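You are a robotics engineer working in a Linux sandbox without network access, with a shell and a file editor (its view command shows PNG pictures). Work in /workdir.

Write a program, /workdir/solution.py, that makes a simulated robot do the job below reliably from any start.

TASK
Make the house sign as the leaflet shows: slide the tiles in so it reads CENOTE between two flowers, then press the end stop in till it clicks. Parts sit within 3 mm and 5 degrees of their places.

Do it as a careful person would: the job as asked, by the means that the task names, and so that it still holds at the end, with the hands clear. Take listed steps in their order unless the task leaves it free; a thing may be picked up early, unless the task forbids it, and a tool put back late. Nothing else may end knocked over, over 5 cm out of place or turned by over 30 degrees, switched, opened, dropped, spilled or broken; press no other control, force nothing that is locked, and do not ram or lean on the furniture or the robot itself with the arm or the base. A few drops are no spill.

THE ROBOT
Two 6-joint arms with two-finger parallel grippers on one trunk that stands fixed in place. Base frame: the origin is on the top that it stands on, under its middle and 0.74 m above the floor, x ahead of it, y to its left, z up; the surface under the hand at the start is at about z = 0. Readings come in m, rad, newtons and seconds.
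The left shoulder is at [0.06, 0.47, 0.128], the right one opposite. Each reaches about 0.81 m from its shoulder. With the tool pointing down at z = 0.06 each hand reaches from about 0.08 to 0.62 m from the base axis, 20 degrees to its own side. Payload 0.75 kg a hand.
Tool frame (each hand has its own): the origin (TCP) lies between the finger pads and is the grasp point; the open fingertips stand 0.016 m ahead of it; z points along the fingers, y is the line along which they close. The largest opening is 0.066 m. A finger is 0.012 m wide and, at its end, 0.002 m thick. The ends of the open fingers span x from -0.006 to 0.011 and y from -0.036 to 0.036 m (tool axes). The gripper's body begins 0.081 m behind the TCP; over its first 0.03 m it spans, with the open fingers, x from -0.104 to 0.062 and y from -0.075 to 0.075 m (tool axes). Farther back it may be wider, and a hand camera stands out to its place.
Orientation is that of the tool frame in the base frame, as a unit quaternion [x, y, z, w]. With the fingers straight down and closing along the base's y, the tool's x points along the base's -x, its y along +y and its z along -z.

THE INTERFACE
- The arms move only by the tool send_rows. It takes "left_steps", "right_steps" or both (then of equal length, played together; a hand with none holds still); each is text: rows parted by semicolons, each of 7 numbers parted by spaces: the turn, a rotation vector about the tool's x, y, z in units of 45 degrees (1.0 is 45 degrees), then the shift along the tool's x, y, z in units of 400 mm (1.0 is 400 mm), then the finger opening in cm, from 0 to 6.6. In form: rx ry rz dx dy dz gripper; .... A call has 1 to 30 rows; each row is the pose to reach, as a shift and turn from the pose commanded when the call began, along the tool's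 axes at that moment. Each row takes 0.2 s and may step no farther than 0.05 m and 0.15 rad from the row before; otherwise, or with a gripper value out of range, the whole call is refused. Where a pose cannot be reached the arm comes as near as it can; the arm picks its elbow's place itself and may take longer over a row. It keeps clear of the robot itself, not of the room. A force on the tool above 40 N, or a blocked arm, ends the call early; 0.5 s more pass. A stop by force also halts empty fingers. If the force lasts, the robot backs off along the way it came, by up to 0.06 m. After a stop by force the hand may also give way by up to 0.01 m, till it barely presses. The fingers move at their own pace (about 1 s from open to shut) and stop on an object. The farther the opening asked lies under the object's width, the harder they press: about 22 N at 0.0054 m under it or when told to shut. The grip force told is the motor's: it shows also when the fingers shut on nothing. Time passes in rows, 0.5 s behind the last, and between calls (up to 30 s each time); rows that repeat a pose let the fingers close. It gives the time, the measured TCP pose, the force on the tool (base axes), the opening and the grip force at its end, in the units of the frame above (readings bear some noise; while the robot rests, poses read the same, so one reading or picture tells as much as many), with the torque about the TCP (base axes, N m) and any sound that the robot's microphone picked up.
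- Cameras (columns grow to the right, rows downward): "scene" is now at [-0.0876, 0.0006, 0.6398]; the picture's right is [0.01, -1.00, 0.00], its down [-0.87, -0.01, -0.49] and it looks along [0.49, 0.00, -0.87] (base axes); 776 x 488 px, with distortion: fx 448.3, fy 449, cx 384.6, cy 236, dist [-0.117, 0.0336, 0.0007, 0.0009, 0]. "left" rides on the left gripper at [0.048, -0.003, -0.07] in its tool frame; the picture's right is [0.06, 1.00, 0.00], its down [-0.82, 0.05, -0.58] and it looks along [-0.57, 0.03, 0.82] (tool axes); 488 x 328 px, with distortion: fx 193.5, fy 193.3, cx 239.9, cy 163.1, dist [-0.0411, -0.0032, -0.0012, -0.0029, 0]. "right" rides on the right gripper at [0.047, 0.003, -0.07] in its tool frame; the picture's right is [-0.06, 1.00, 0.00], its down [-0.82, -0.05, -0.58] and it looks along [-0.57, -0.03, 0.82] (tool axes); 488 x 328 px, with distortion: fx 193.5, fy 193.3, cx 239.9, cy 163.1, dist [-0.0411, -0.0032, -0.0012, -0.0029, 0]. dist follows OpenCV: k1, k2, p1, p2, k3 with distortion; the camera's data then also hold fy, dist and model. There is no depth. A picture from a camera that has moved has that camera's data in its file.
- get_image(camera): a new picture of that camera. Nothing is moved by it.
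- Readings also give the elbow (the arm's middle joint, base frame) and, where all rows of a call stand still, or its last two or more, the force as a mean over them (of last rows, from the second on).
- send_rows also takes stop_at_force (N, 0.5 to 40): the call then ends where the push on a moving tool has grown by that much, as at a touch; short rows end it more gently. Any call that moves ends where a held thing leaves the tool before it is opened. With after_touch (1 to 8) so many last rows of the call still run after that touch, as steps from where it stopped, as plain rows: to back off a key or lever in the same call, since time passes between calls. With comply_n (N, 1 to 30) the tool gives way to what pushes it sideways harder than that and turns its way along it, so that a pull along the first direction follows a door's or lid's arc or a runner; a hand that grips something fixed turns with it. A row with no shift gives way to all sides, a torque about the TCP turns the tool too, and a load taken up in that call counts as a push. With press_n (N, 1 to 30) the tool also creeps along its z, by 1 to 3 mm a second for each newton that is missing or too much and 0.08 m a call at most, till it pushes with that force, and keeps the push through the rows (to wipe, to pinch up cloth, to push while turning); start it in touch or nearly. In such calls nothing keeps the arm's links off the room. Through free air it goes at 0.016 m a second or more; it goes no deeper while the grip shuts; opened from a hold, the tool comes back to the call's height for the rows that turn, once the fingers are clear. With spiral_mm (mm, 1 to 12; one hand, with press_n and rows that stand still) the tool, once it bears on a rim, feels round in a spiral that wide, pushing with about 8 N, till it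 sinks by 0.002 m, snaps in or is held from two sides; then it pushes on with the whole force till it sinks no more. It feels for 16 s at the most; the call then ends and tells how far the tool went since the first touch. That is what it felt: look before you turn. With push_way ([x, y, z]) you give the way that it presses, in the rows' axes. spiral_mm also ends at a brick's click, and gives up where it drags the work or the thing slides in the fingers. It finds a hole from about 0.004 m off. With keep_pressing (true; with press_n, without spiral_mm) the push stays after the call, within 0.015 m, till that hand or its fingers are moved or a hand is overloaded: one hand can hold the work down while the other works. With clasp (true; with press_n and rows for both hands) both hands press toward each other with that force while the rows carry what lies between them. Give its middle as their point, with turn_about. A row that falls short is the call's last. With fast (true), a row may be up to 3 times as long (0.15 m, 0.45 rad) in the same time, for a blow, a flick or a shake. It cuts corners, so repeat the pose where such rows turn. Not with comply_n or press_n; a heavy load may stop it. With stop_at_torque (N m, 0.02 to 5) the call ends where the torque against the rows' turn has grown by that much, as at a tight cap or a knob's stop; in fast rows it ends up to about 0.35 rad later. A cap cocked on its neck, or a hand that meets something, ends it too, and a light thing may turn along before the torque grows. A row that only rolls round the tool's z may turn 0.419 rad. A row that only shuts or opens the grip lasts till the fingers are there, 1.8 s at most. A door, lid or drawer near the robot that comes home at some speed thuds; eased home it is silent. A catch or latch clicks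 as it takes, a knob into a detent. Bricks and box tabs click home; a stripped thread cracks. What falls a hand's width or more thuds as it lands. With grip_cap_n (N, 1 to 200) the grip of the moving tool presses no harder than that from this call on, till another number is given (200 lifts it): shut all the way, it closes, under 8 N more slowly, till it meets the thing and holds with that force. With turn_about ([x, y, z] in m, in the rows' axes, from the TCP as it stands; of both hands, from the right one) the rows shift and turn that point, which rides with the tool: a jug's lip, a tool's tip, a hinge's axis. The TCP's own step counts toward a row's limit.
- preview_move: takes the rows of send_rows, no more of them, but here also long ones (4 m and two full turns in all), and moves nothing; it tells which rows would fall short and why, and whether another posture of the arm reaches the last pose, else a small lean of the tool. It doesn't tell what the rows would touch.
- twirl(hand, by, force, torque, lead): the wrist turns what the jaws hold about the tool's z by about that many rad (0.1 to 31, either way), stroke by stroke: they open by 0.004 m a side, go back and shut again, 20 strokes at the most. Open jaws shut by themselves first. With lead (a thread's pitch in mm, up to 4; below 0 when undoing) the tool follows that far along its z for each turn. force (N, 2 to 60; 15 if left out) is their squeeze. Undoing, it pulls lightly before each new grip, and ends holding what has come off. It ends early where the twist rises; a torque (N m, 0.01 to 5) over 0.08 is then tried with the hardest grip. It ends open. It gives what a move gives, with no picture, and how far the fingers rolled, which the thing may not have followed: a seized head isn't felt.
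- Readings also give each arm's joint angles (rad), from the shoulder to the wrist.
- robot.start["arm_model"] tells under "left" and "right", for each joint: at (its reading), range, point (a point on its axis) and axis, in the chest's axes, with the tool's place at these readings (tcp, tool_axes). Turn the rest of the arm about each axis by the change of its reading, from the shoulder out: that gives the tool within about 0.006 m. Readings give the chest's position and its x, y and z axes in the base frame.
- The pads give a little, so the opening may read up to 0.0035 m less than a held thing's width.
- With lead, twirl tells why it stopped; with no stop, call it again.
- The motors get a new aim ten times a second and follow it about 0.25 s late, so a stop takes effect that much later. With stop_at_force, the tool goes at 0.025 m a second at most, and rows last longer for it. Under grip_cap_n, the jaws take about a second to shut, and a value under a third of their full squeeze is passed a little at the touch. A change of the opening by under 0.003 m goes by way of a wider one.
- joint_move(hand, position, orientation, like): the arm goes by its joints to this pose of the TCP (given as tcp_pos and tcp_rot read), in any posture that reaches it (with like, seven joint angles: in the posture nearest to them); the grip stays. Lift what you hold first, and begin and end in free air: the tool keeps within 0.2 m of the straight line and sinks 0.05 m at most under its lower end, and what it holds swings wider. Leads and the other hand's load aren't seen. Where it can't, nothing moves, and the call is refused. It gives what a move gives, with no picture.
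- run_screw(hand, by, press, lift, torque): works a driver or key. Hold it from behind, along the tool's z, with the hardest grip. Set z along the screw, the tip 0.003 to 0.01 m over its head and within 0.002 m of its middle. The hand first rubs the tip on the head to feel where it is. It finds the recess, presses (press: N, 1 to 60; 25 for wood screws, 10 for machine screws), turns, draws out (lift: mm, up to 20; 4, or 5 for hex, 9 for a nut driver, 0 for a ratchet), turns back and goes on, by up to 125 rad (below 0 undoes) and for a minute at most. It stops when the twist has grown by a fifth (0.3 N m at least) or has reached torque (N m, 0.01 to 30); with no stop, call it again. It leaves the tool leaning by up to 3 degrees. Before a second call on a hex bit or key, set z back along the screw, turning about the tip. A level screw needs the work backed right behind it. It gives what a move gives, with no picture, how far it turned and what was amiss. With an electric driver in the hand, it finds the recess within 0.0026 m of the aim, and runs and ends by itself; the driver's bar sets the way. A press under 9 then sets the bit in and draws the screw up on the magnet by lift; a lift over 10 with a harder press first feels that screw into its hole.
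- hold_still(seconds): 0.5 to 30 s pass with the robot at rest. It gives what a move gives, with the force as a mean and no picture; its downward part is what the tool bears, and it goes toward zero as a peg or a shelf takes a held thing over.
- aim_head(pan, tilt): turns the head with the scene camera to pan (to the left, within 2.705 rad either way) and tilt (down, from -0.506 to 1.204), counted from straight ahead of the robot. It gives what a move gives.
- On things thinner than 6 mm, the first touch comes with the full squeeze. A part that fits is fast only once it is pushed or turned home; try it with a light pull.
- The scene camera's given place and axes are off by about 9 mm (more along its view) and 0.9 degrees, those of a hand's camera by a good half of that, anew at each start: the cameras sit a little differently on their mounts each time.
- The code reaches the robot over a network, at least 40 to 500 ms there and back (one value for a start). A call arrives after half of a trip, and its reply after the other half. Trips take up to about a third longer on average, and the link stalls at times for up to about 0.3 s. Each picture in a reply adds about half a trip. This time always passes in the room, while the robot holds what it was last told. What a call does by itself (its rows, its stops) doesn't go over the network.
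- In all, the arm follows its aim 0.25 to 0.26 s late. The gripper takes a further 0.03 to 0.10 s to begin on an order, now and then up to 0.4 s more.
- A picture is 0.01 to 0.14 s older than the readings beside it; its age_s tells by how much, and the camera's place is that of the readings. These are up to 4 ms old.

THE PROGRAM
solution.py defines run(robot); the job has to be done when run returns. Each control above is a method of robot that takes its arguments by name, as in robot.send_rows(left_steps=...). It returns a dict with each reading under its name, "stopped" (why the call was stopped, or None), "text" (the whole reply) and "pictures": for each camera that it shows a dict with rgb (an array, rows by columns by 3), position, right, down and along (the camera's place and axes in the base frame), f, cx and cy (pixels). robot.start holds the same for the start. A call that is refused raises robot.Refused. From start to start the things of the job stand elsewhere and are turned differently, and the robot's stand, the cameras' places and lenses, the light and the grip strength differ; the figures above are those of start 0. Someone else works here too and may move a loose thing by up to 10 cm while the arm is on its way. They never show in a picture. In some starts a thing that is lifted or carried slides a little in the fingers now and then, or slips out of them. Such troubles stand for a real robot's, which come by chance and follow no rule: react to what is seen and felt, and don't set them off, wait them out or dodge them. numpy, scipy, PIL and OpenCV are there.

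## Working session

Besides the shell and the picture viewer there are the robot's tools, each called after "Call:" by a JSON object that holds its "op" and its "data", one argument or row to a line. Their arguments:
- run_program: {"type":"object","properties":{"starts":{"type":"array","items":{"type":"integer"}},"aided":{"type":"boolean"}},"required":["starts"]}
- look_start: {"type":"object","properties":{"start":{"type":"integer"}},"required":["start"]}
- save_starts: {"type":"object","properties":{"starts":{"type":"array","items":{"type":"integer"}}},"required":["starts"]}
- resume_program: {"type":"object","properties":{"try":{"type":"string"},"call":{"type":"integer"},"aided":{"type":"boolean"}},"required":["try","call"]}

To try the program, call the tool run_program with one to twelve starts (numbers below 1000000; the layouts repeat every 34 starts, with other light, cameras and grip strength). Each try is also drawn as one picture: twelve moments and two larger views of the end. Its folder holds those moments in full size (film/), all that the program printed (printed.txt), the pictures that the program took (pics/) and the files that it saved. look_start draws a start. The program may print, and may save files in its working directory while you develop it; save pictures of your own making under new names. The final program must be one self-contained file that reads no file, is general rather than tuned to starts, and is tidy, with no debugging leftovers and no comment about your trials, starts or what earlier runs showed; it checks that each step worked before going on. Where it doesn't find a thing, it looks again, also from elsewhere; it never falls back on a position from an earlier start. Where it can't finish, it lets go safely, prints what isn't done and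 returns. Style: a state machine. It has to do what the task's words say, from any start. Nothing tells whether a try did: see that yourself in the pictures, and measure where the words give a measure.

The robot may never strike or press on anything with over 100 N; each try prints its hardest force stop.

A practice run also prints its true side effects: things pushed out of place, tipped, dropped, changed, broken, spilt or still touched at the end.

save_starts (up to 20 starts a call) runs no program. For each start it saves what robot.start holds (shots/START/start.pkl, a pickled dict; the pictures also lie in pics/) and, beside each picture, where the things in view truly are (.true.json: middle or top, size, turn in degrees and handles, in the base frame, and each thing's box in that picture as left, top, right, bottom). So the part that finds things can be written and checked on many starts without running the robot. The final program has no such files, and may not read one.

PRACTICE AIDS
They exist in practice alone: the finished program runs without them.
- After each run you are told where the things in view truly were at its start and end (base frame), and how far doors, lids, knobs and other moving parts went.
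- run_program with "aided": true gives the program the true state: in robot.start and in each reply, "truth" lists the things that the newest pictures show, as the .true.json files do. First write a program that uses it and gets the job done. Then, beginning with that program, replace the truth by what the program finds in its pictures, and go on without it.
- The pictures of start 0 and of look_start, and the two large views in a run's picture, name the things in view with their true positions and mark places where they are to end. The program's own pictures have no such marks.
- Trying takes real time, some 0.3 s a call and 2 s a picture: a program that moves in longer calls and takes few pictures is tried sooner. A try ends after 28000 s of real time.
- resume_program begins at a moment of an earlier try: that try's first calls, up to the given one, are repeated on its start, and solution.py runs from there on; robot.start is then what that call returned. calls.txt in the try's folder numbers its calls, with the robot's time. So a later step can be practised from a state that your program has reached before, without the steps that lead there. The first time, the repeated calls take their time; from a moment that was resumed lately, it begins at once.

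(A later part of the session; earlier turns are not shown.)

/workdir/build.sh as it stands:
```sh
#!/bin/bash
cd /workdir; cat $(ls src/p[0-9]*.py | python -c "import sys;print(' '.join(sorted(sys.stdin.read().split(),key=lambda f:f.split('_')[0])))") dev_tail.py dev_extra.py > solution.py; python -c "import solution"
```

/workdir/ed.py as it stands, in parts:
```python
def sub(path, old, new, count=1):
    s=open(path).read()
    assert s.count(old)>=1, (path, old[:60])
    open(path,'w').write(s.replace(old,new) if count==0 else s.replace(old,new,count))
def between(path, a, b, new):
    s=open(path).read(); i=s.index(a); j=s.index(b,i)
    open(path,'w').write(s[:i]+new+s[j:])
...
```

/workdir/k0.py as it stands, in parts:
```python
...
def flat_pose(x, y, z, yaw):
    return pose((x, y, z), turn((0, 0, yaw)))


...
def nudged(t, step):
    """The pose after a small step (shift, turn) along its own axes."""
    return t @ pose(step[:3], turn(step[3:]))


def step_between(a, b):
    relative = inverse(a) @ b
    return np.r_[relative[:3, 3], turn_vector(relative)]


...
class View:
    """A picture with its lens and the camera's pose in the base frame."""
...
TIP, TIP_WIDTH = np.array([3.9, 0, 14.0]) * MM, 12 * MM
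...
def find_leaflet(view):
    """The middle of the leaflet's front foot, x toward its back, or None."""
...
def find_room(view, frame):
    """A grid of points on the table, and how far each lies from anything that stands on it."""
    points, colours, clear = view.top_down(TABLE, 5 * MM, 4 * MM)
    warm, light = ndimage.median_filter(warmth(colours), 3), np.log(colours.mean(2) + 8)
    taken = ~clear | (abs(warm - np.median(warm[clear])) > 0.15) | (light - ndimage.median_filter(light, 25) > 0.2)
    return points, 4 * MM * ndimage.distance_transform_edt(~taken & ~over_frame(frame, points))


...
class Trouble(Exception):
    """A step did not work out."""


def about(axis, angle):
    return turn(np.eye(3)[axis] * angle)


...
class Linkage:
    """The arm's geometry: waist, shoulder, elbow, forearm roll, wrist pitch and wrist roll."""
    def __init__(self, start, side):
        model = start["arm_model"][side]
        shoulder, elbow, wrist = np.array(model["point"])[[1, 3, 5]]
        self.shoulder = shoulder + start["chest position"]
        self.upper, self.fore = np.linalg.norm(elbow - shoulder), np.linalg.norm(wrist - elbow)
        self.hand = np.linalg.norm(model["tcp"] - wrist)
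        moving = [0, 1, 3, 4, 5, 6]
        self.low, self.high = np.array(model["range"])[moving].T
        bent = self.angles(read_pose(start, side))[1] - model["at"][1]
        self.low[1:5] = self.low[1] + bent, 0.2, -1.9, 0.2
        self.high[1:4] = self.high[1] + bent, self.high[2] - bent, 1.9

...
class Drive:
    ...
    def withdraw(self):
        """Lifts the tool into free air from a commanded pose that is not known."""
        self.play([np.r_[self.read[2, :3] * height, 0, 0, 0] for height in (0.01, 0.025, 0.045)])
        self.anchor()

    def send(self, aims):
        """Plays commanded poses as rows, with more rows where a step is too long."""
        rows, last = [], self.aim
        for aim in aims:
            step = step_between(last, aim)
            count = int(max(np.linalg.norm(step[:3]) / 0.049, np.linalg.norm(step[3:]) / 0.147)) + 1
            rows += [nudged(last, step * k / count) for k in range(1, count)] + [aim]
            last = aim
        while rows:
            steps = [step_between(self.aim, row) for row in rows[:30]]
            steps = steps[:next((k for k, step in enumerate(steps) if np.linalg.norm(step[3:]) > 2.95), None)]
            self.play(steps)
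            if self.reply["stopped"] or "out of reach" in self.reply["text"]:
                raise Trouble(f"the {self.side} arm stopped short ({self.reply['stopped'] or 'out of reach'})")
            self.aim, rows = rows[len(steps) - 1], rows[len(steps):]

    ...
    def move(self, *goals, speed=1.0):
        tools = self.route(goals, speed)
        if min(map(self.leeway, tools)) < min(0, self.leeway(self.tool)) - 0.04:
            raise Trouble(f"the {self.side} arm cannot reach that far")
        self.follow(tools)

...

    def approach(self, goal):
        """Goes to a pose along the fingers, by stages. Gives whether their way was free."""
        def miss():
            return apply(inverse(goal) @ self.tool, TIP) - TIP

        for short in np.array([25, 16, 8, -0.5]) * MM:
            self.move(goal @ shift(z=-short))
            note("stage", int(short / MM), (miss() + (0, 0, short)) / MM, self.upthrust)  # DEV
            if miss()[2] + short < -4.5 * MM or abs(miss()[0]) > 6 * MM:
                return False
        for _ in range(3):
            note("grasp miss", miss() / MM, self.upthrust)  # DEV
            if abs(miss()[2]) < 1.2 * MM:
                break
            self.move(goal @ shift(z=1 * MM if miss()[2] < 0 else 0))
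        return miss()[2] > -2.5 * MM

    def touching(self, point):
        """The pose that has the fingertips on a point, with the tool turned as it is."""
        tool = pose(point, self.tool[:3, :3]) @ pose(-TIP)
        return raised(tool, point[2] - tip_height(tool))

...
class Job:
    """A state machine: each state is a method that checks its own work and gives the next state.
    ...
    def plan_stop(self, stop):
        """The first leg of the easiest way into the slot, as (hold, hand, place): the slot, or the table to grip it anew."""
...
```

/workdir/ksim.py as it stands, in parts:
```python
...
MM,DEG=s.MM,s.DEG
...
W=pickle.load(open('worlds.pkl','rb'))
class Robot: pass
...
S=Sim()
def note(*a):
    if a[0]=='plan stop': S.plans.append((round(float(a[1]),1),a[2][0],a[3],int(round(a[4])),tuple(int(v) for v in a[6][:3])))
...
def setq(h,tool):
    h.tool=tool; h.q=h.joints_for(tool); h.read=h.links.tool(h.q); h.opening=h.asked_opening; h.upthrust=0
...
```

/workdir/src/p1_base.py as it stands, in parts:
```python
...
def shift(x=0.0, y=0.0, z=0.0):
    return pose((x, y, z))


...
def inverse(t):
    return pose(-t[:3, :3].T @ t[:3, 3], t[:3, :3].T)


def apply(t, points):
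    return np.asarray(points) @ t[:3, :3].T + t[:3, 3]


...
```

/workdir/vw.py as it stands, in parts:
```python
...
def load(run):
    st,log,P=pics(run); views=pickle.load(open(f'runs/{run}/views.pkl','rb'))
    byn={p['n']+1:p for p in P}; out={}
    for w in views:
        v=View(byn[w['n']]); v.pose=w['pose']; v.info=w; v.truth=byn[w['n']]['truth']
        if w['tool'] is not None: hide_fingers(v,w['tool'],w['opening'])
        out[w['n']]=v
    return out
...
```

```bash
cd /workdir && sed -n 215,480p src/p8_job.py
```

```text
        self.part.pose = seen
        return apply(inverse(self.frame), seen[:3, 3])[0]

    def in_channel(self, x, lift=0.0):
        return self.frame @ shift(x, 0, TILE_THICKNESS + lift)

    def at_slot(self, stop):
        return gap(stop, self.frame) < 12 * MM and abs(stop[2, 2]) > 0.9

    def lies_in_channel(self, place):
        """Whether a tile lies flat on the floor, the right way up, with no end on a lip or on the mouth's low wall."""
        x, y, z, roll, pitch, yaw = step_between(self.in_channel(0), place)
        most_roll = 3.5 * DEG if x < LIP_END else (1.6 + 0.2 * self.troubles) * DEG
        return (HOME_X - 15 * MM < x < MOUTH_END and abs(y) < 3 * MM and abs(z) < 3 * MM
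                and abs(roll) < most_roll and abs(pitch) < 4.5 * DEG and abs(yaw) < 4 * DEG)

    # -- handling

    def height_over(self, start, goal):
        """The height of what lies near the way between two poses."""
        top = FLOOR + LIP_TOP + 10 * MM
        way = start[:2, 3] + np.linspace(0, 1, 20)[:, None] * (goal - start)[:2, 3]
        for part in self.loose:
            if np.linalg.norm(way - part.pose[:2, 3], axis=1).min() < 0.14:
                top = max(top, apply(part.pose, part.corners())[:, 2].max())
        return top

    def go(self, hand, goal):
        """Brings an empty hand to a pose, the other one out of its way."""
        for other in self.hands:
            if other is not hand:
                self.park(other)
        hand.travel(goal, self.height_over(hand.tool, goal) + 25 * MM)

    def park(self, hand):
        if np.linalg.norm(step_between(hand.tool, hand.home)) > 0.05:
            hand.travel(hand.home, 0.08)

    def take(self):
        """Comes down on the part with the planned hold and grips it, unless something is in the fingers' way."""
        hand, width = self.hand, self.part.width(self.hold)
        hand.asked_opening = width + PLAY
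        if not hand.approach(self.part.pose @ inverse(self.hold)):
            hand.move(hand.tool @ shift(z=-25 * MM))
            return False
        self.hold[:3, 3] = apply(inverse(hand.tool), self.part.pose[:3, 3]) * (1, 0, 1)
        hand.grip(width - SQUEEZE)
        note("gripped", hand.opening / MM, hand.reply[hand.side + "_gripper_force"])  # DEV
        self.check_grip()
        self.loose.remove(self.part)
        self.holding = True
        return True

    def has_grip(self):
        return -6 * MM < self.hand.opening - self.part.width(self.hold) < 3 * MM

    def check_grip(self):
        if not self.has_grip():
            raise Trouble("the fingers do not hold the part")

    def carry(self, place):
        """Carries the held part low over the table to a place."""
        hand = self.hand
        goal, load = place @ inverse(self.hold), apply(self.hold, self.part.corners())
        hang = max(apply(tool, TIP)[2] - apply(tool, load)[:, 2].min() for tool in (hand.tool, goal))
        hand.travel(goal, self.height_over(hand.tool, goal) + hang + 12 * MM, [load])
        self.check_grip()

    def let_go(self, play=PLAY):
        self.hand.grip(self.part.width(self.hold) + play)
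        self.holding = False
        self.part.pose = self.hand.tool @ self.hold
        self.loose.append(self.part)

    def draw_aside(self, length, turns):
        """Draws a part that lies close by something the most open of these ways, with the shut fingertips on its top."""
        hand, top = self.hand, self.part.top()
        beside = np.array(list(itertools.product((40, 55), (-25, 0, 25), (0,)))) * MM
        way = max((top @ spin(z=turned) for turned in turns),
                  key=lambda way: self.room_at(apply(way, beside)).mean() + 0.01 * self.whim())
        start = hand.touching(top[:3, 3])
        hand.grip(0)
        hand.lower(start, (8 * MM, 3 * MM, 0, -3 * MM))
        step = way[:3, 0] @ hand.tool[:3, :3]
        hand.play([np.r_[step * along, 0, 0, 0] for along in np.linspace(-0.3, 1.1, 15).clip(0, 1) * length], press_n=5)
        note("dragged", way[:2, 0], (hand.tool - start)[:3, 3] / MM, hand.upthrust)  # DEV
        self.part.pose = shift(*(hand.tool - start)[:2, 3]) @ self.part.pose
        hand.withdraw()

    def set_down(self, place, height, landmark=None):
        """Lowers the held tile onto a place of the frame, from a last look at that height, and lets go.

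        Gives the frame as last seen.
        """
        hand = self.hand
        # With no tile to go by, a look from the camera's side takes in the nearer rail.
        aside = (self.frame @ place @ inverse(self.hold))[:2, 0] * (0 if landmark else 10 * MM)
        self.carry(shift(*aside, 28 * MM) @ self.frame @ place)
        frame = self.spot_frame(self.look_past_part(), landmark)
        hand.move(raised(frame @ place, height) @ inverse(self.hold))
        first = frame  # DEV
        frame = refined_frame(self.look_past_part(), frame)
        note("refined", step_between(first, frame) / U6)  # DEV
        hand.settle(raised(frame @ place, height) @ inverse(self.hold), 0.5 * MM, 2 * MM)
        note("above", step_between(frame @ place, hand.tool @ self.hold) / U6)  # DEV
        hand.lower(frame @ place @ inverse(self.hold), TOUCHDOWN)
        note("down", step_between(frame @ place, hand.tool @ self.hold) / U6, hand.upthrust)  # DEV
        self.let_go(LOOSE_PLAY)
        self.look_past_part()
        self.part.pose = hand.tool @ self.hold
        note("laid", step_between(frame @ place, self.part.pose) / U6, "tip", apply(inverse(frame) @ hand.tool, TIP) / MM)  # DEV
        return frame

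    def shove(self, end):
        """Takes the fingertips along the channel to an end, clear of its floor and the slot, and draws them out."""
        hand, start = self.hand, self.hand.tool
        x, y, _ = apply(inverse(self.frame) @ start, TIP)
        rise = self.part.pose[2, 3] - 3.5 * MM - tip_height(start)
        for share in np.linspace(0, 1, 2 + int(abs(end - x) / (28 * MM))):
            goal = pose(self.frame[:3, :3] @ (share * (end - x), -y, rise - share * MM)) @ start
            hand.move(goal, speed=0.3)
            lag = (apply(hand.tool, TIP) - apply(goal, TIP)) @ self.frame[:3, 0]
            height = tip_height(hand.tool) - tip_height(goal)  # DEV
            note("shove", share, lag / MM, height / MM, hand.reply[hand.side + "_force"])  # DEV
            if share == 1 or lag > 7 * MM:
                break
            hand.settle(goal, np.inf, 1.1 * MM, 5)
            note("settled", (tip_height(hand.tool) - tip_height(goal)) / MM)  # DEV
            if tip_height(hand.tool) < tip_height(goal) - 2 * MM:
                break
        back = pose(self.frame[:3, 0] * 2 * MM) @ hand.tool
        hand.move(back, raised(back, 20 * MM), pose(self.frame[:3, 0] * 20 * MM) @ raised(back, 50 * MM))

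    def move_frame(self, start, end):
        """Sets the parted fingertips down near the frame's closed end and takes them along the frame's length."""
        ways = [(hand, *(downward(apply(self.frame, (CLOSED_END + x, 0, 3 * MM)), yaw_of(self.frame) + turned) @ pose(-TIP)
                         for x in (start, end))) for hand in self.hands for turned in (0, np.pi)]
        hand, first, last = min(ways, key=lambda way: way[0].strain(*way[1:]) + self.whim())
        if not np.isfinite(hand.strain(first, last)):
            raise Trouble("the frame's closed end is out of reach")
        hand.asked_opening = 45 * MM
        self.go(hand, raised(first, 25 * MM))
        hand.lower(first, (5 * MM, 0))
        hand.move(last, speed=0.25)
        note("moved frame", step_between(last, hand.tool) / U6, hand.reply[hand.side + "_force"])  # DEV
        back = pose(np.sign(start - end) * 8 * MM * self.frame[:3, 0]) @ hand.tool
        hand.move(back, raised(back, 30 * MM))

    # -- planning

    def whim(self):
        """A random cost that grows with each failure, so that what went wrong is not tried the same way again."""
        return 0.3 * (self.troubles + max(0, self.fetches - 4)) * self.chance.random()

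    def room_at(self, places):
        points, room = self.room
        cells = np.round((places - points[0, 0])[:, :2] / (points[1, 0, 0] - points[0, 0, 0]))
        return room[tuple(np.clip(cells.astype(int), 0, np.array(room.shape) - 1).T)]

    def best_hold(self, hand, tile, places):
        """The easiest way for a hand to take a tile and bring it to these places, as (cost, hold)."""
        options = []
        for flip, pitch in itertools.product((0, 1), np.arange(-32, 33, 8) * DEG):
            hold = tile_hold(flip, pitch)
            grasp, goals = tile @ inverse(hold), [place @ inverse(hold) for place in places]
            strain = hand.strain(grasp, grasp @ shift(z=-LOOK_HEIGHT), *goals, *(raised(goal, 30 * MM) for goal in goals),
                                 raised(goals[0], 30 * MM) @ shift(x=10 * MM))
            roll = abs(hand.joints_for(grasp)[5]) + abs(hand.joints_for(grasp)[5] - hand.joints_for(goals[0])[5])
            slant = 4 * abs(pitch) + 15 * max(0, pitch - 12 * DEG) + 2 * np.linalg.norm(lean_and_heading(grasp)[0])
            options.append((strain + slant + 0.15 * roll + self.whim(), hold))
        return min(options, key=lambda option: option[0])

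    def mouth_strain(self, frame):
        """How hard it is to put tiles into a frame that lies so."""
        mouth = [frame @ shift(x, 0, TILE_THICKNESS) for x in (LAY_X, SLID_X)]
        return min(self.best_hold(hand, mouth[0], mouth)[0] for hand in self.hands)

    def plan_tile(self, tile):
        """The easiest way to the mouth, as (cost, hold, hand, the place on the lips where it is gripped anew)."""
        mouth = [self.in_channel(LAY_X), self.in_channel(SLID_X)]
        options = [(*self.best_hold(hand, tile.pose, mouth), hand, None) for hand in self.hands]
        if min(option[0] for option in options) > 4:
            spots = sorted(np.arange(CLOSED_END + 0.04, -0.06, 0.04), key=lambda x: abs(self.in_channel(x)[1, 3]))[:4]
            for x, way in itertools.product(spots, (0, np.pi)):
                relay = shift(x, 0, LIP_TOP + TILE_THICKNESS) @ spin(z=way)
                ahead = 3 + min(self.best_hold(hand, self.frame @ relay, mouth)[0] for hand in self.hands)
                for hand in self.hands:
                    cost, hold = self.best_hold(hand, tile.pose, [self.frame @ relay])
                    options.append((cost + ahead, hold, hand, relay))
        return min(options, key=lambda option: option[0])

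    def stop_strain(self, hand, tool):
        """What it costs to have the hand at a pose with the stop, where it may lean far over toward the table."""
        lean = np.arccos(np.clip(-tool[2, 2], -1, 1))
        if lean > 53 * DEG or abs(tool[2, 1]) > 0.3:
            return np.inf
        body = apply(tool, HAND_POINTS[HAND_POINTS[:, 2] < -0.05])
        above = (body[:, 2] - (FLOOR + LIP_TOP) * (self.room_at(body) < 20 * MM)).min()
        if above < 4 * MM:
            return np.inf
        return (hand.strain(tool, tool @ shift(z=-LOOK_HEIGHT)) + 2 * lean + 200 * max(0, 20 * MM - above)
                + 0.1 * abs(hand.joints_for(tool)[5]) + self.whim())

    def plan_stop(self, stop):
        """The first leg of the easiest way into the slot, as (hold, hand, place): the slot, or the table to grip it anew."""
        points, room = self.room
        ease = np.minimum(room, 0.06) - (room < 0.03)
        spots = [points.reshape(-1, 3)[np.argmax(ease - 0.15 * np.linalg.norm((points - near)[..., :2] * weight, axis=2))]
                 for near, weight in (((0.3, 0, 0), (1, 3)), ((0.3, stop[1, 3], 0), (2, 0.5)))]
        rests = [flat_pose(*spot[:2], 0, yaw) @ attitude
                 for spot, yaw, attitude in itertools.product(spots, np.arange(0, 360, 30) * DEG, (STANDING, LYING))]
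        places = [stop, self.frame @ SEATED, self.frame @ SEATED @ spin(z=np.pi)] + rests
        grips = list(itertools.product(self.hands, range(4), np.arange(-180, 180, 10) * DEG))
        costs = np.array([[self.stop_strain(hand, place @ inverse(stop_hold(quarter, pitch))) for place in places]
                          for hand, quarter, pitch in grips])
        over_slot = self.frame @ BEFORE_SLOT @ inverse(self.frame)
        costs[:, 1:3] += [[np.inf if quarter % 2 or abs(pitch) > 35 * DEG else
                           hand.strain(over_slot @ seat @ inverse(stop_hold(quarter, pitch))) for seat in places[1:3]]
                          for hand, quarter, pitch in grips]
        ahead = np.r_[np.inf, 0, 0, np.full(len(rests), np.inf)]
        for _ in range(3):
            ahead[3:] = 4 + (costs + (costs + ahead).min(1)[:, None]).min(0)[3:]
        totals = costs[:, :1] + costs + ahead + [gap(stop, place) for place in places]
        if not np.isfinite(totals.min()):
            raise Trouble("the end stop cannot be brought to its slot")
        grip, place = np.unravel_index(totals.argmin(), totals.shape)
        hand, quarter, pitch = grips[grip]
        note("plan stop", totals.min(), hand.side, quarter, pitch / DEG, place, step_between(np.eye(4), places[place]) / U6)  # DEV
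        return stop_hold(quarter, pitch), hand, places[place]

    def count_fetch(self):
        self.fetches += 1
        if self.fetches > MOST_FETCHES:
            raise Trouble(f"'{self.wanted()}' does not get to its place")

    # -- states: getting ready

    def prepare(self):
        for hand in sorted(self.hands, key=lambda hand: -abs(hand.tool[1, 3])):
            hand.anchor()
            hand.find_mount()
            hand.move(hand.home)
        return self.calibrate

    def calibrate(self):
        """Each hand looks at the tiles from several poses, which ties the arms and the cameras together."""
        for pan in (0.0, -0.3, 0.3):
            scene = self.overview(pan)
            self.loose = [Part(kind, place) for kind, place, _ in find_tiles(scene, sorted(set(SIGN)), TABLE)]
            if len(self.loose) > 3:
                break
        else:
            raise Trouble("the tiles are not in sight")
        self.note_leaflet(scene)
        looks = [(None, None, {number: inverse(scene.pose) @ tile.pose for number, tile in enumerate(self.loose)})]
        for hand in self.hands:
            side = np.sign(hand.home[1, 3])
            reach = {tile: gap(tile.pose, pose(hand.links.shoulder)) for tile in self.loose}
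            near, far = (min(reach, key=lambda tile: abs(reach[tile] - best)) for best in (0.3, 0.52))
            for tile, heading, pitch in ((far, 0, 10), (far, -80, 0), (near, -80, 0), (near, 10, -10)):
                goal = downward((*tile.pose[:2, 3], 0.1), side * heading * DEG, pitch * DEG) @ shift(x=0.01)
                while (hand.clearance(goal) < 0.04 or hand.leeway(goal) < 0.15) and goal[0, 3] > 0.25:
                    goal = shift(-0.01) @ goal
                self.go(hand, goal)
                view = hand.look()
                seen = {number: self.spot_tile(view, other, 0.045) for number, other in enumerate(self.loose)
```

```bash
cd /workdir && cat t44.py ksim.py dev_tail.py ed.py; ls runs | tail -30; cat runs/026_start32672/notes.txt | head -120
```

```text
import sys; sys.argv=['x','k0.py']
from ksim import *
import cv2
U6=np.r_[[MM]*3,[DEG]*3]
w=W[32]
start,log=pickle.load(open('runs/026_start32672/log.pkl','rb'))
view=s.View(log[53][2]['pictures']['scene']); view.pose=s.nudged(view.pose,np.array([13.23,-1.01,-17.45,1.,0.13,-1.25])*U6)
room2=s.find_room(view,w['frame']); leaf=s.find_leaflet(view)
print(s.step_between(np.eye(4),leaf)/U6, s.step_between(np.eye(4),w['leaflet'])/U6)
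for room in (w['room'],room2):
  for st in ([266.35,-334.69,7.07,-112.65,25.95,112.77],[237.68,-365.38,7.07,-113.32,25.32,113.06]):
    r=Robot(); r.start=w['start']; j=S.job=s.Job(r); j.frame,j.room,j.count=w['frame'],room,8
    for h,o in zip(j.hands,w['offsets']): h.offsets=o; h.leaflet=leaf; setq(h,h.home)
    S.plans=[]; hold,hand,goal=j.plan_stop(s.nudged(np.eye(4),np.array(st)*U6)); print(S.plans)
    for p in (s.nudged(np.eye(4),np.array(st)*U6),goal):
        t=p@s.inverse(hold); print('   ',j.stop_strain(hand,t),hand.leeway(t),hand.clearance(t),hand.clearance(t@s.shift(z=-0.045)),hand.joints_for(t),hand.links.low,hand.links.high)
im=np.hstack([np.clip(r[1][::-1,::-1]/0.06,0,1)*255 for r in (w['room'],room2)]).astype(np.uint8)
cv2.imwrite('v/m.png',cv2.resize(im,None,fx=2,fy=2,interpolation=0))
"""kinematic run of the stop's route: python3 ksim.py module first count [attitude]"""
import os; os.environ['OMP_NUM_THREADS']=os.environ['OPENBLAS_NUM_THREADS']='1'
import pickle, sys, time, numpy as np, importlib.util
from multiprocessing import Pool
sp=importlib.util.spec_from_file_location('s',sys.argv[1]); s=importlib.util.module_from_spec(sp); sys.modules['s']=s; sp.loader.exec_module(s)
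MM,DEG=s.MM,s.DEG
np.set_printoptions(precision=2,suppress=True,linewidth=200)
W=pickle.load(open('worlds.pkl','rb'))
class Robot: pass
class Sim: pass
S=Sim()
def note(*a):
    if a[0]=='plan stop': S.plans.append((round(float(a[1]),1),a[2][0],a[3],int(round(a[4])),tuple(int(v) for v in a[6][:3])))
s.note=note
def setq(h,tool):
    h.tool=tool; h.q=h.joints_for(tool); h.read=h.links.tool(h.q); h.opening=h.asked_opening; h.upthrust=0
def follow(h,tools):
    for t in tools:
        S.leeway=min(S.leeway,h.leeway(t)); S.clear=min(S.clear,h.clearance(t))
        if h.guard_margin(t)<-1*MM: raise s.Trouble('guard')
        S.low=min(S.low,s.apply(t,s.HAND_POINTS[s.HAND_POINTS[:,2]<-0.05])[:,2].min())
    S.rows+=len(tools); setq(h,tools[-1])
s.Drive.follow=follow
def grip(h,o): h.asked_opening=o; h.opening=o
s.Drive.grip=grip
s.Drive.withdraw=lambda h: follow(h,[s.raised(h.tool,0.045)])
s.Hand.look=lambda h: None
s.brassiness=lambda v: None
s.find_stop=lambda v,f,a: S.job.part.pose
s.fit_stop=lambda v,b,g,sp: (g,1.0,1.0)
s.refined_frame=lambda v,f: f
s.Job.look_past_part=lambda j: None
s.Job.spot_frame=lambda j,v,l=None: j.frame
s.Job.has_grip=lambda j: True
def case(n):
    rng=np.random.default_rng(n); w=W[n%34]; r=Robot(); r.start=w['start']
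    j=S.job=s.Job(r); j.frame,j.room,j.count=w['frame'],w['room'],8
    for h,o in zip(j.hands,w['offsets']): h.offsets=o; h.leaflet=w['leaflet']; setq(h,h.home); h.aim=h.home
    for _ in range(1000):
        a=rng.uniform(0,2*np.pi); d=rng.uniform(0.0,0.1); p=w['stop'][:2,3]+d*np.array([np.cos(a),np.sin(a)])
        if j.room_at(np.array([[*p,0]]))[0]>0.022: break
    att={'l':s.LYING,'s':s.STANDING,'u':s.UPSIDE_DOWN,'e':s.ON_END}[sys.argv[4] if len(sys.argv)>4 else 'l']
    stop=s.flat_pose(*p,0,rng.uniform(0,2*np.pi))@att
    j.loose=[s.Part(s.STOP,stop)]
    S.plans,S.leeway,S.clear,S.low,S.rows=[],9,9,9,0
    state,t0,res=j.inspect_stop,time.time(),'ok'
    try:
        while state!=j.check_stop:
            name=state.__name__; state=state()
        j.hover(j.frame@s.shift(z=12*MM),s.yaw_of(j.frame)+np.array([90,-90])*DEG); j.finish()
    except s.Trouble as e: res=f'{name}: {e}'
    return n,res,(p/MM).round(),S.plans,S.leeway,S.clear,S.low,time.time()-t0
if __name__=='__main__':
    R=Pool(2).map(case,range(int(sys.argv[2]),int(sys.argv[2])+int(sys.argv[3])),1)
    for n,res,p,plans,lee,cl,low,t in R:
        if res!='ok' or plans[0][0]>20 or cl<0 or len(plans)>4: print(n,res,p,plans[:5],'lee %.2f clear %.0f'%(lee,cl/MM))
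    ok=[r for r in R if r[1]=='ok']
    print('ok',len(ok),'of',len(R),'cost',np.percentile([r[3][0][0] for r in ok],[10,50,90,100]),'legs',np.bincount([len(r[3]) for r in ok]),
          'leeway',np.percentile([r[4] for r in ok],[0,10,50]),'clear',np.percentile([r[5]/MM for r in ok],[0,10,50]),'low',np.percentile([r[6]/MM for r in ok],[0,10,50]),'time',np.mean([r[7] for r in R]))


import pickle, time, traceback
np.set_printoptions(precision=2, suppress=True, linewidth=200)
U6 = np.array([MM] * 3 + [DEG] * 3)
_notes = []
def note(*a):
    _notes.append('[%d] ' % len(_R.log) + ' '.join('%.2f' % x if isinstance(x, float) else str(x) for x in a))
class Logged:
    def __init__(s, robot):
        s._r = robot; s.start = robot.start; s.Refused = robot.Refused; s.log = []; s.last = {}
    def __getattr__(s, name):
        f = getattr(s._r, name)
        def call(**k):
            r = f(**k)
            if name == 'get_image': r['state'] = s.last
            else:
                s.last = {**s.last, **{a: b for a, b in r.items() if a not in ('pictures', 'text', 'truth')}}
                odd = [l for l in r['text'].split('\n') if not l.startswith(('left_', 'right_', 'time_s', 'chest', 'head pan', 'left joints', 'right joints'))]
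            s.log.append((name, k, r))
            if name != 'get_image' and odd: note('TEXT', r['stopped'], odd)
            return r
        return call
_views = []
def _keep(cls, name):
    f = getattr(cls, name)
    def g(self, *a, **k):
        v = f(self, *a, **k)
        _views.append(dict(n=len(_R.log), pose=v.pose.copy(), side=getattr(self, 'side', 'scene'), tool=getattr(self, 'tool', None), opening=getattr(self, 'opening', None),
                           frame=_J.frame, hold=_J.hold, kind=_J.part and _J.part.kind, part=_J.part and _J.part.pose))
        return v
    setattr(cls, name, g)
_keep(Hand, 'look'); _keep(Job, 'overview')
def run(robot):
    global _R, _J
    _R = Logged(robot); _J = Job(_R)
    try:
        _J.run()
    except Exception:
        note(traceback.format_exc()); print(traceback.format_exc()[-500:])
    finally:
        open('notes.txt', 'w').write('\n'.join(_notes) + '\n')
        pickle.dump((_R.start, _R.log), open('log.pkl', 'wb')); pickle.dump(_views, open('views.pkl', 'wb')); pickle.dump(_moves, open('moves.pkl', 'wb'))
_moves = []
_follow = Drive.follow
def _f(self, tools):
    q0, learned, free = self.q.copy(), np.zeros((2, 6)), True
    _follow(self, tools)
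    _moves.append(dict(n=len(_R.log), side=self.side, q0=q0, path=np.array([self.joints_for(t) for t in tools]), q=self.q.copy(), free=free, learned=learned, band=self.band(self.q), opening=self.opening))
Drive.follow = _f
def sub(path, old, new, count=1):
    s=open(path).read()
    assert s.count(old)>=1, (path, old[:60])
    open(path,'w').write(s.replace(old,new) if count==0 else s.replace(old,new,count))
def between(path, a, b, new):
    s=open(path).read(); i=s.index(a); j=s.index(b,i)
    open(path,'w').write(s[:i]+new+s[j:])
J='src/p8_job.py'; A='src/p5_arm.py'; H='src/p6_hand.py'; P='src/p45_stop.py'; F='src/p4_frame.py'; T='src/p3_tiles.py'
019_start8168
019_start9189
020_start10210
021_start10210
022_start10210
023_start10210
023_start13273
023_start14294
023_start15315
023_start16336
023_start17357
023_start18378
023_start19399
023_start20420
023_start21441
024_start22462
024_start23483
024_start24504
024_start25525
024_start26546
024_start27567
024_start28588
024_start29609
024_start30630
024_start31651
024_start32672
024_start33693
025_start20420
025_start32672
026_start32672
[0] == prepare 0 None None
[6] left mount 0.91 [-9.4  -1.73 -2.35 -0.17  0.02  0.33]
[13] right mount 0.94 [ 5.24 -1.46 -8.25  0.13  0.   -0.25]
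[14] == calibrate 0 None 621.50
[14] == survey 8 None 621.50
[18] in line * -368.01 0.12 True False
[18] in line C -320.04 -0.41 True False
[18] in line E -272.02 -0.46 True False
[18] in line N -224.17 -0.59 True False
[18] in line O -176.21 -0.69 True False
[18] in line T -128.22 -0.36 True False
[18] in line E -80.46 -0.57 True False
[18] in line * -32.66 -0.41 True False
[18] survey 8 [241.26 171.48  10.07   0.     0.    79.28] 
end stop [ 267.01 -334.48    6.99 -114.82   22.79  115.03]
[18] == choose 8 None 627.00
[18] == inspect_stop 8 None 627.00
[20] stop [ 266.35 -334.69    7.07 -112.65   25.95  112.77] [-1. -0.  0.] [-0.66 -0.21  0.08]
[20] == fetch_stop 8 right 644.40
[20] plan stop 17.82 right 3 -40.00 5 [324.   0.  17.   0.   0.  30.]
[22] again 0.9651792 [-0.14 -1.47  9.46 -0.51 -1.69  1.05]
[23] stage 25 [0.01 0.13 0.13] -2.00
[24] stage 16 [-0.32  1.05 -0.47] 1.50
[25] stage 8 [-0.54  2.07 -2.22] 2.60
[26] TEXT stopped in row 5 (right hand): the force on the tool passed its limit at 40 N (the readings are from after the stop); the commanded pose is now the measured one ['stops so far: 1, the hardest at 40 N', 'stopped in row 5 (right hand): the force on the tool passed its limit at 40 N (the readings are from after the stop); the commanded pose is now the measured one']
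[26] TROUBLE the right arm stopped short (stopped in row 5 (right hand): the force on the tool passed its limit at 40 N (the readings are from after the stop); the commanded pose is now the measured one)
[26] == recover 8 right 658.50
[27] TEXT None ['stops so far: 1, the hardest at 40 N']
[28] TEXT None ['stops so far: 1, the hardest at 40 N']
[28] == survey 8 right 661.30
[29] TEXT None ['stops so far: 1, the hardest at 40 N']
[30] in line * -368.08 -0.25 True False
[30] in line C -320.11 -0.73 True False
[30] in line E -272.08 -0.73 True False
[30] in line N -224.24 -0.80 True False
[30] in line O -176.27 -0.83 True False
[30] in line T -128.28 -0.46 True False
[30] in line E -80.51 -0.60 True False
[30] in line * -32.72 -0.38 True False
[30] survey 8 [241.36 171.53  10.04   0.     0.    79.21] 
end stop [ 267.09 -334.12    6.99 -115.56   21.56  115.76]
[30] == choose 8 right 665.20
[30] == inspect_stop 8 right 665.20
[31] TEXT None ['stops so far: 1, the hardest at 40 N']
[32] stop [ 266.25 -334.5     7.07 -113.16   25.31  112.73] [-1.   -0.01 -0.  ] [-0.84 -0.38  0.07]
[32] == fetch_stop 8 right 681.30
[32] plan stop 18.51 right 3 -40.00 5 [324.   0.  17.   0.   0.  30.]
[33] TEXT None ['stops so far: 1, the hardest at 40 N']
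[34] again 0.96500623 [-0.2  -1.5   9.17 -0.49 -2.    0.98]
[35] TEXT None ['stops so far: 1, the hardest at 40 N']
[35] stage 25 [0.2  0.94 0.43] -2.00
[36] TEXT None ['stops so far: 1, the hardest at 40 N']
[36] stage 16 [ 0.34  0.94 -0.54] 1.80
[37] TEXT None ['stops so far: 1, the hardest at 40 N']
[37] stage 8 [-0.41  2.41 -2.32] 6.60
[38] TEXT stopped in row 5 (right hand): the force on the tool passed its limit at 40 N (the readings are from after the stop); the commanded pose is now the measured one ['stops so far: 2, the hardest at 40 N', 'stopped in row 5 (right hand): the force on the tool passed its limit at 40 N (the readings are from after the stop); the commanded pose is now the measured one']
[38] TROUBLE the right arm stopped short (stopped in row 5 (right hand): the force on the tool passed its limit at 40 N (the readings are from after the stop); the commanded pose is now the measured one)
[38] == recover 8 right 695.50
[39] TEXT None ['stops so far: 2, the hardest at 40 N']
[40] TEXT None ['stops so far: 2, the hardest at 40 N']
[40] == survey 8 right 698.20
[41] TEXT None ['stops so far: 2, the hardest at 40 N']
[42] in line * -368.14 -0.44 True False
[42] in line C -320.17 -0.91 True False
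[42] in line E -272.16 -0.89 True False
[42] in line N -224.32 -0.95 True False
[42] in line O -176.36 -0.96 True False
[42] in line T -128.37 -0.58 True False
[42] in line E -80.60 -0.70 True False
[42] in line * -32.82 -0.47 True False
[42] survey 8 [241.25 171.63  10.13   0.     0.    79.19] 
end stop [ 266.91 -334.48    7.   -115.04   22.57  115.08]
[42] == choose 8 right 702.40
[42] == inspect_stop 8 right 702.40
[43] TEXT None ['stops so far: 2, the hardest at 40 N']
[44] stop [ 266.53 -334.68    7.07 -112.68   26.18  112.28] [-1. -0. -0.] [-0.38 -0.2   0.07]
[44] == fetch_stop 8 right 718.90
[44] plan stop 18.86 right 3 -40.00 5 [324.   0.  17.   0.   0.  30.]
[45] TEXT None ['stops so far: 2, the hardest at 40 N']
[46] again 0.96474063 [-0.17 -1.21  9.7  -1.3  -1.83  1.03]
[47] TEXT None ['stops so far: 2, the hardest at 40 N']
[47] stage 25 [-0.01  0.7   0.37] -1.90
[48] TEXT None ['stops so far: 2, the hardest at 40 N']
[48] stage 16 [-0.44  1.84 -0.9 ] 3.60
[49] TEXT None ['stops so far: 2, the hardest at 40 N']
[49] stage 8 [-0.51  2.7  -2.02] 7.20
[50] TEXT stopped in row 5 (right hand): the force on the tool passed its limit at 40 N (the readings are from after the stop); the commanded pose is now the measured one ['stops so far: 3, the hardest at 40 N', 'stopped in row 5 (right hand): the force on the tool passed its limit at 40 N (the readings are from after the stop); the commanded pose is now the measured one']
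[50] TROUBLE the right arm stopped short (stopped in row 5 (right hand): the force on the tool passed its limit at 40 N (the readings are from after the stop); the commanded pose is now the measured one)
[50] == recover 8 right 733.00
[51] TEXT None ['stops so far: 3, the hardest at 40 N']
[52] TEXT None ['stops so far: 3, the hardest at 40 N']
[52] == survey 8 right 735.30
[53] TEXT None ['stops so far: 3, the hardest at 40 N']
[54] in line * -367.95 0.12 True False
[54] in line C -319.99 -0.41 True False
[54] in line E -271.97 -0.44 True False
[54] in line N -224.14 -0.57 True False
[54] in line O -176.19 -0.65 True False
[54] in line T -128.21 -0.32 True False
[54] in line E -80.45 -0.51 True False
[54] in line * -32.67 -0.34 True False
[54] survey 8 [241.27 171.44  10.2    0.     0.    79.26] 
end stop [ 267.01 -334.4     6.99 -115.44   21.97  115.43]
[54] == choose 8 right 739.70
[54] == inspect_stop 8 right 739.70
[55] TEXT None ['stops so far: 3, the hardest at 40 N']
[56] stop [ 266.81 -334.14    6.99 -113.01   25.99  112.72] [-1. -0. -0.] [-0.2   0.26 -0.  ]
[56] == fetch_stop 8 right 756.30
[56] plan stop 19.74 right 3 -40.00 5 [324.   0.  17.   0.   0.  30.]
[57] TEXT None ['stops so far: 3, the hardest at 40 N']
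[58] again 0.96436465 [-0.21 -0.81  9.32 -0.15 -1.6   1.23]
[59] TEXT None ['stops so far: 3, the hardest at 40 N']
[59] stage 25 [0.35 0.57 0.4 ] -1.10
[60] TEXT None ['stops so far: 3, the hardest at 40 N']
[60] stage 16 [ 0.16  1.43 -0.63] -0.90
[61] TEXT None ['stops so far: 3, the hardest at 40 N']
[61] stage 8 [-0.45  2.61 -2.69] 6.40
[62] TEXT None ['stops so far: 3, the hardest at 40 N']
[62] stage 0 [-2.45  6.87 -7.53] 23.80
[63] TEXT None ['stops so far: 3, the hardest at 40 N']
```

```bash
cd /workdir && cat > t45.py <<'E'
import sys; sys.argv=['x','k0.py']
from ksim import *
U6=np.r_[[MM]*3,[DEG]*3]
w=W[32]
start,log=pickle.load(open('runs/026_start32672/log.pkl','rb'))
print([ (t['name'],t.get('middle')) for t in log[19][2].get('truth',[]) if 'stop' in t['name']])
for st,name in ((w['start'],'world'),(start,'resumed'),(pickle.load(open('runs/024_start32672/log.pkl','rb'))[0],'024')):
    for side in ('left','right'):
        L=s.Linkage(st,side); print(name,side,L.shoulder,L.upper,L.fore,L.hand,L.low,L.high)
print(w['offsets'])
view=s.View(log[53][2]['pictures']['scene']); view.pose=s.nudged(view.pose,np.array([13.23,-1.01,-17.45,1.,0.13,-1.25])*U6)
room2=s.find_room(view,w['frame']); leaf=s.find_leaflet(view)
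print(s.step_between(np.eye(4),w['frame'])/U6)
offs=[np.array([2.42,-0.95,1.42,-6.51,-0.22,-5.55])*DEG,np.array([0.74,0.74,-0.29,-1.84,-0.72,4.26])*DEG]
frame=s.flat_pose(241.26*MM,171.48*MM,10.07*MM,79.28*DEG)
for stt,of,fr in ((w['start'],w['offsets'],w['frame']),(start,w['offsets'],w['frame']),(start,offs,w['frame']),(start,offs,frame)):
    st=[266.35,-334.69,7.07,-112.65,25.95,112.77]
    r=Robot(); r.start=stt; j=S.job=s.Job(r); j.frame,j.room,j.count=fr,room2,8
    for h,o in zip(j.hands,of): h.offsets=o; h.leaflet=leaf; setq(h,h.home)
    S.plans=[]; hold,hand,goal=j.plan_stop(s.nudged(np.eye(4),np.array(st)*U6)); print(S.plans)
E
./build.sh && cp solution.py k0.py && python3 t45.py
```

```text
[('end stop', None)]Traceback (most recent call last):
  File "/workdir/t45.py", line 7, in <module>
    for st,name in ((w['start'],'world'),(start,'resumed'),(pickle.load(open('runs/024_start32672/log.pkl','rb'))[0],'024')):
                                                                        ~~~~^^^^^^^^^^^^^^^^^^^^^^^^^^^^^^^^^^^^
FileNotFoundError: [Errno 2] No such file or directory: 'runs/024_start32672/log.pkl'
```

```bash
cd /workdir && sed -i "s/,(pickle.load(open('runs\/024_start32672\/log.pkl','rb'))\[0\],'024'))/)/" t45.py && sed -i "s/^print(\[ (t\['name'\].*/print([t for t in log[19][2].get('truth',[]) if 'stop' in t['name']])/" t45.py && python3 t45.py
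```

```text
[{'name': 'end stop', 'centre': [0.267, -0.335, 0.007], 'size': [0.014, 0.048, 0.026], 'yaw': -62.0, 'tilt': 90, 'foot_top_z': [0.0, 0.014]}]
world left [0.06 0.47 0.13] 0.3058812841610287 0.29998048269845823 0.19971274370955902 [-3.05 -1.62  0.2  -1.9   0.2  -3.05] [3.05 1.42 2.91 1.9  2.2  3.05]
world right [ 0.06 -0.47  0.13] 0.3058432605110009 0.30003434803368767 0.19982594926585484 [-3.05 -1.62  0.2  -1.9   0.2  -3.05] [3.05 1.42 2.91 1.9  2.2  3.05]
resumed left [0.06 0.47 0.13] 0.3058812841610287 0.29998048269845823 0.19971274370955902 [-3.05 -2.23  0.2  -1.9   0.2  -3.05] [3.05 0.81 3.52 1.9  2.2  3.05]
resumed right [ 0.06 -0.47  0.13] 0.3058432605110009 0.30003434803368767 0.19982594926585484 [-3.05 -2.28  0.2  -1.9   0.2  -3.05] [3.05 0.76 3.57 1.9  2.2  3.05]
[array([ 0.04, -0.02,  0.02, -0.11, -0.  , -0.1 ]), array([ 0.01,  0.01, -0.01, -0.03, -0.01,  0.07])]
[241.31 171.64  10.09   0.     0.    79.2 ]
[(8.3, 'r', 1, 50, (324, 0, 17))]
[(17.8, 'r', 3, -40, (324, 0, 17))]
[(17.8, 'r', 3, -40, (324, 0, 17))]
[(17.8, 'r', 3, -40, (324, 0, 17))]
```

```bash
cd /workdir && cat > e40.py <<'E'
from ed import *
sub(A,'[1] - model["at"][1]','[1] - start[side + "_joint angles"][1]')
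sub(A,'''    """A step did not work out."""
''','''    """A step did not work out."""


class Blocked(Trouble):
    """Something is in the tool's way."""
''')
sub(A,'''            if self.reply["stopped"] or "out of reach" in self.reply["text"]:
                raise Trouble(f"the {self.side} arm stopped short ({self.reply['stopped'] or 'out of reach'})")
''','''            if self.reply["stopped"]:
                raise Blocked(self.reply["stopped"])
            if "out of reach" in self.reply["text"]:
                raise Trouble(f"the {self.side} arm fell short of its goal")
''')
between(A,'    def approach(self','    def touching(','''    def approach(self, goal):
        """Goes to a pose along the fingers, by stages, as long as they keep to their way."""
        def miss():
            return apply(inverse(goal) @ self.tool, TIP) - TIP

        for short in np.array([25, 16, 9, 4, -0.5]) * MM:
            self.move(goal @ shift(z=-short))
            note("stage", int(short / MM), (miss() + (0, 0, short)) / MM, self.upthrust)  # DEV
            if np.hypot(np.linalg.norm(miss()[:2]), min(0, miss()[2] + short)) > 5 * MM:
                raise Blocked("the fingers meet something")
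        for _ in range(3):
            note("grasp miss", miss() / MM, self.upthrust)  # DEV
            if abs(miss()[2]) < 1.2 * MM:
                break
            self.move(goal @ shift(z=1 * MM if miss()[2] < 0 else 0))
        if miss()[2] < -2.5 * MM:
            raise Blocked("the fingers do not get all the way down")

''')
sub(J,'''        if not hand.approach(self.part.pose @ inverse(self.hold)):
            hand.move(hand.tool @ shift(z=-25 * MM))
            return False
''','''        try:
            hand.approach(self.part.pose @ inverse(self.hold))
        except Blocked:
            hand.withdraw()
            return False
''')
E
python3 e40.py; cat t43.py; for r in runs/023_* runs/025_*; do python3 t43.py $r 2>&1 | tail -3; done | head -60; head -30 src/p1_base.py
```

```text
import sys,re,glob,numpy as np
np.set_printoptions(precision=2,suppress=True,linewidth=200)
R={}
for run in sys.argv[1:]:
  for f in glob.glob(f'runs/{run}_start*/notes.txt'):
    st=''; prev=False
    for l in open(f):
        if '== ' in l: st=l.split()[2]
        m=re.match(r'\[(\d+)\] (grasp miss|stage) (\S*?) ?\[([^\]]*)\]',l)
        if m:
            R.setdefault((st,m[2],m[3],'again' if prev and m[2]!='stage' else 'first'),[]).append(np.array(m[4].split(),float))
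        prev=bool(m) and m[2]!='stage'
for k in sorted(R):
    a=np.array(R[k]); print(k,len(a)); print(np.percentile(a,[0,2,50,98,100],axis=0).T)
"""Makes the house sign: slides the tiles into the frame so that it reads CENOTE between two flowers,
then presses the end stop in till it clicks.

From the top down: poses and pictures, finders for the fingers and for each thing of the job, control of
the soft arms, and the job itself as a state machine. Lengths are in metres and angles in radians.
"""

import functools
import itertools
from dataclasses import dataclass

import cv2
import numpy as np
from scipy import ndimage
from scipy.spatial.transform import Rotation

MM = 0.001
DEG = np.pi / 180
UP = np.array([0.0, 0.0, 1.0])


# ---------------------------------------------------------------- poses (4 x 4)

def turn(vector):
    """Rotation matrix of a rotation vector."""
    return cv2.Rodrigues(np.asarray(vector, float))[0]


def turn_vector(matrix):
    return Rotation.from_matrix(matrix[:3, :3]).as_rotvec()
```

```bash
cd /workdir && python3 t43.py 019 023 025
```

```text
('fetch_stop', 'grasp miss', '', 'again') 6
[[-0.32 -0.3   0.11  1.34  1.46]
 [-1.12 -1.06 -0.13  0.81  0.84]
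 [ 0.85  0.85  1.18  1.41  1.42]]
('fetch_stop', 'grasp miss', '', 'first') 20
[[-1.49 -1.41 -0.4   1.7   2.04]
 [-1.33 -1.22  0.04  1.61  1.72]
 [-1.24 -1.02  0.83  1.69  1.73]]
('fetch_stop', 'stage', '0', 'first') 3
[[-0.48 -0.46  0.06  0.2   0.21]
 [-0.4  -0.4  -0.34  0.48  0.51]
 [ 0.41  0.42  0.61  1.11  1.13]]
('fetch_stop', 'stage', '16', 'first') 3
[[-0.03 -0.02  0.15  0.63  0.65]
 [-0.39 -0.39 -0.37  0.41  0.44]
 [-0.92 -0.9  -0.51  0.22  0.25]]
('fetch_stop', 'stage', '25', 'first') 3
[[ 0.86  0.86  0.88  1.31  1.33]
 [-1.17 -1.13 -0.16  0.24  0.26]
 [-0.59 -0.58 -0.37  0.75  0.8 ]]
('fetch_stop', 'stage', '8', 'first') 3
[[-0.12 -0.1   0.33  0.96  0.99]
 [-1.05 -1.04 -0.68  0.68  0.74]
 [-0.15 -0.14  0.06  0.86  0.89]]
('fetch_tile', 'grasp miss', '', 'again') 48
[[-1.26 -1.26 -0.02  1.23  1.62]
 [-1.09 -1.08  0.07  1.45  1.56]
 [-2.94 -2.5   0.52  2.93  2.94]]
('fetch_tile', 'grasp miss', '', 'first') 134
[[ -2.52  -1.34   0.07   1.58   2.16]
 [ -1.55  -1.16   0.06   1.52   2.07]
 [-11.54  -1.02   0.6    3.4    4.67]]
('fetch_tile', 'stage', '0', 'first') 25
[[ -0.91  -0.74  -0.1    0.85   1.11]
 [ -1.55  -1.43   0.01   0.83   1.01]
 [-11.42  -6.91  -0.2    1.64   1.98]]
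('fetch_tile', 'stage', '16', 'first') 25
[[-1.17 -1.08 -0.08  0.61  0.79]
 [-1.25 -1.17 -0.1   1.33  1.43]
 [-1.67 -1.2   0.26  1.88  1.92]]
('fetch_tile', 'stage', '25', 'first') 25
[[-1.35 -1.28 -0.22  1.29  1.75]
 [-1.1  -1.04  0.07  1.25  1.27]
 [-2.12 -1.95 -0.24  2.02  2.31]]
('fetch_tile', 'stage', '8', 'first') 25
[[-1.32 -1.24  0.07  0.98  1.01]
 [-0.94 -0.93 -0.02  1.38  1.42]
 [-3.4  -2.42  0.18  3.63  4.47]]
```

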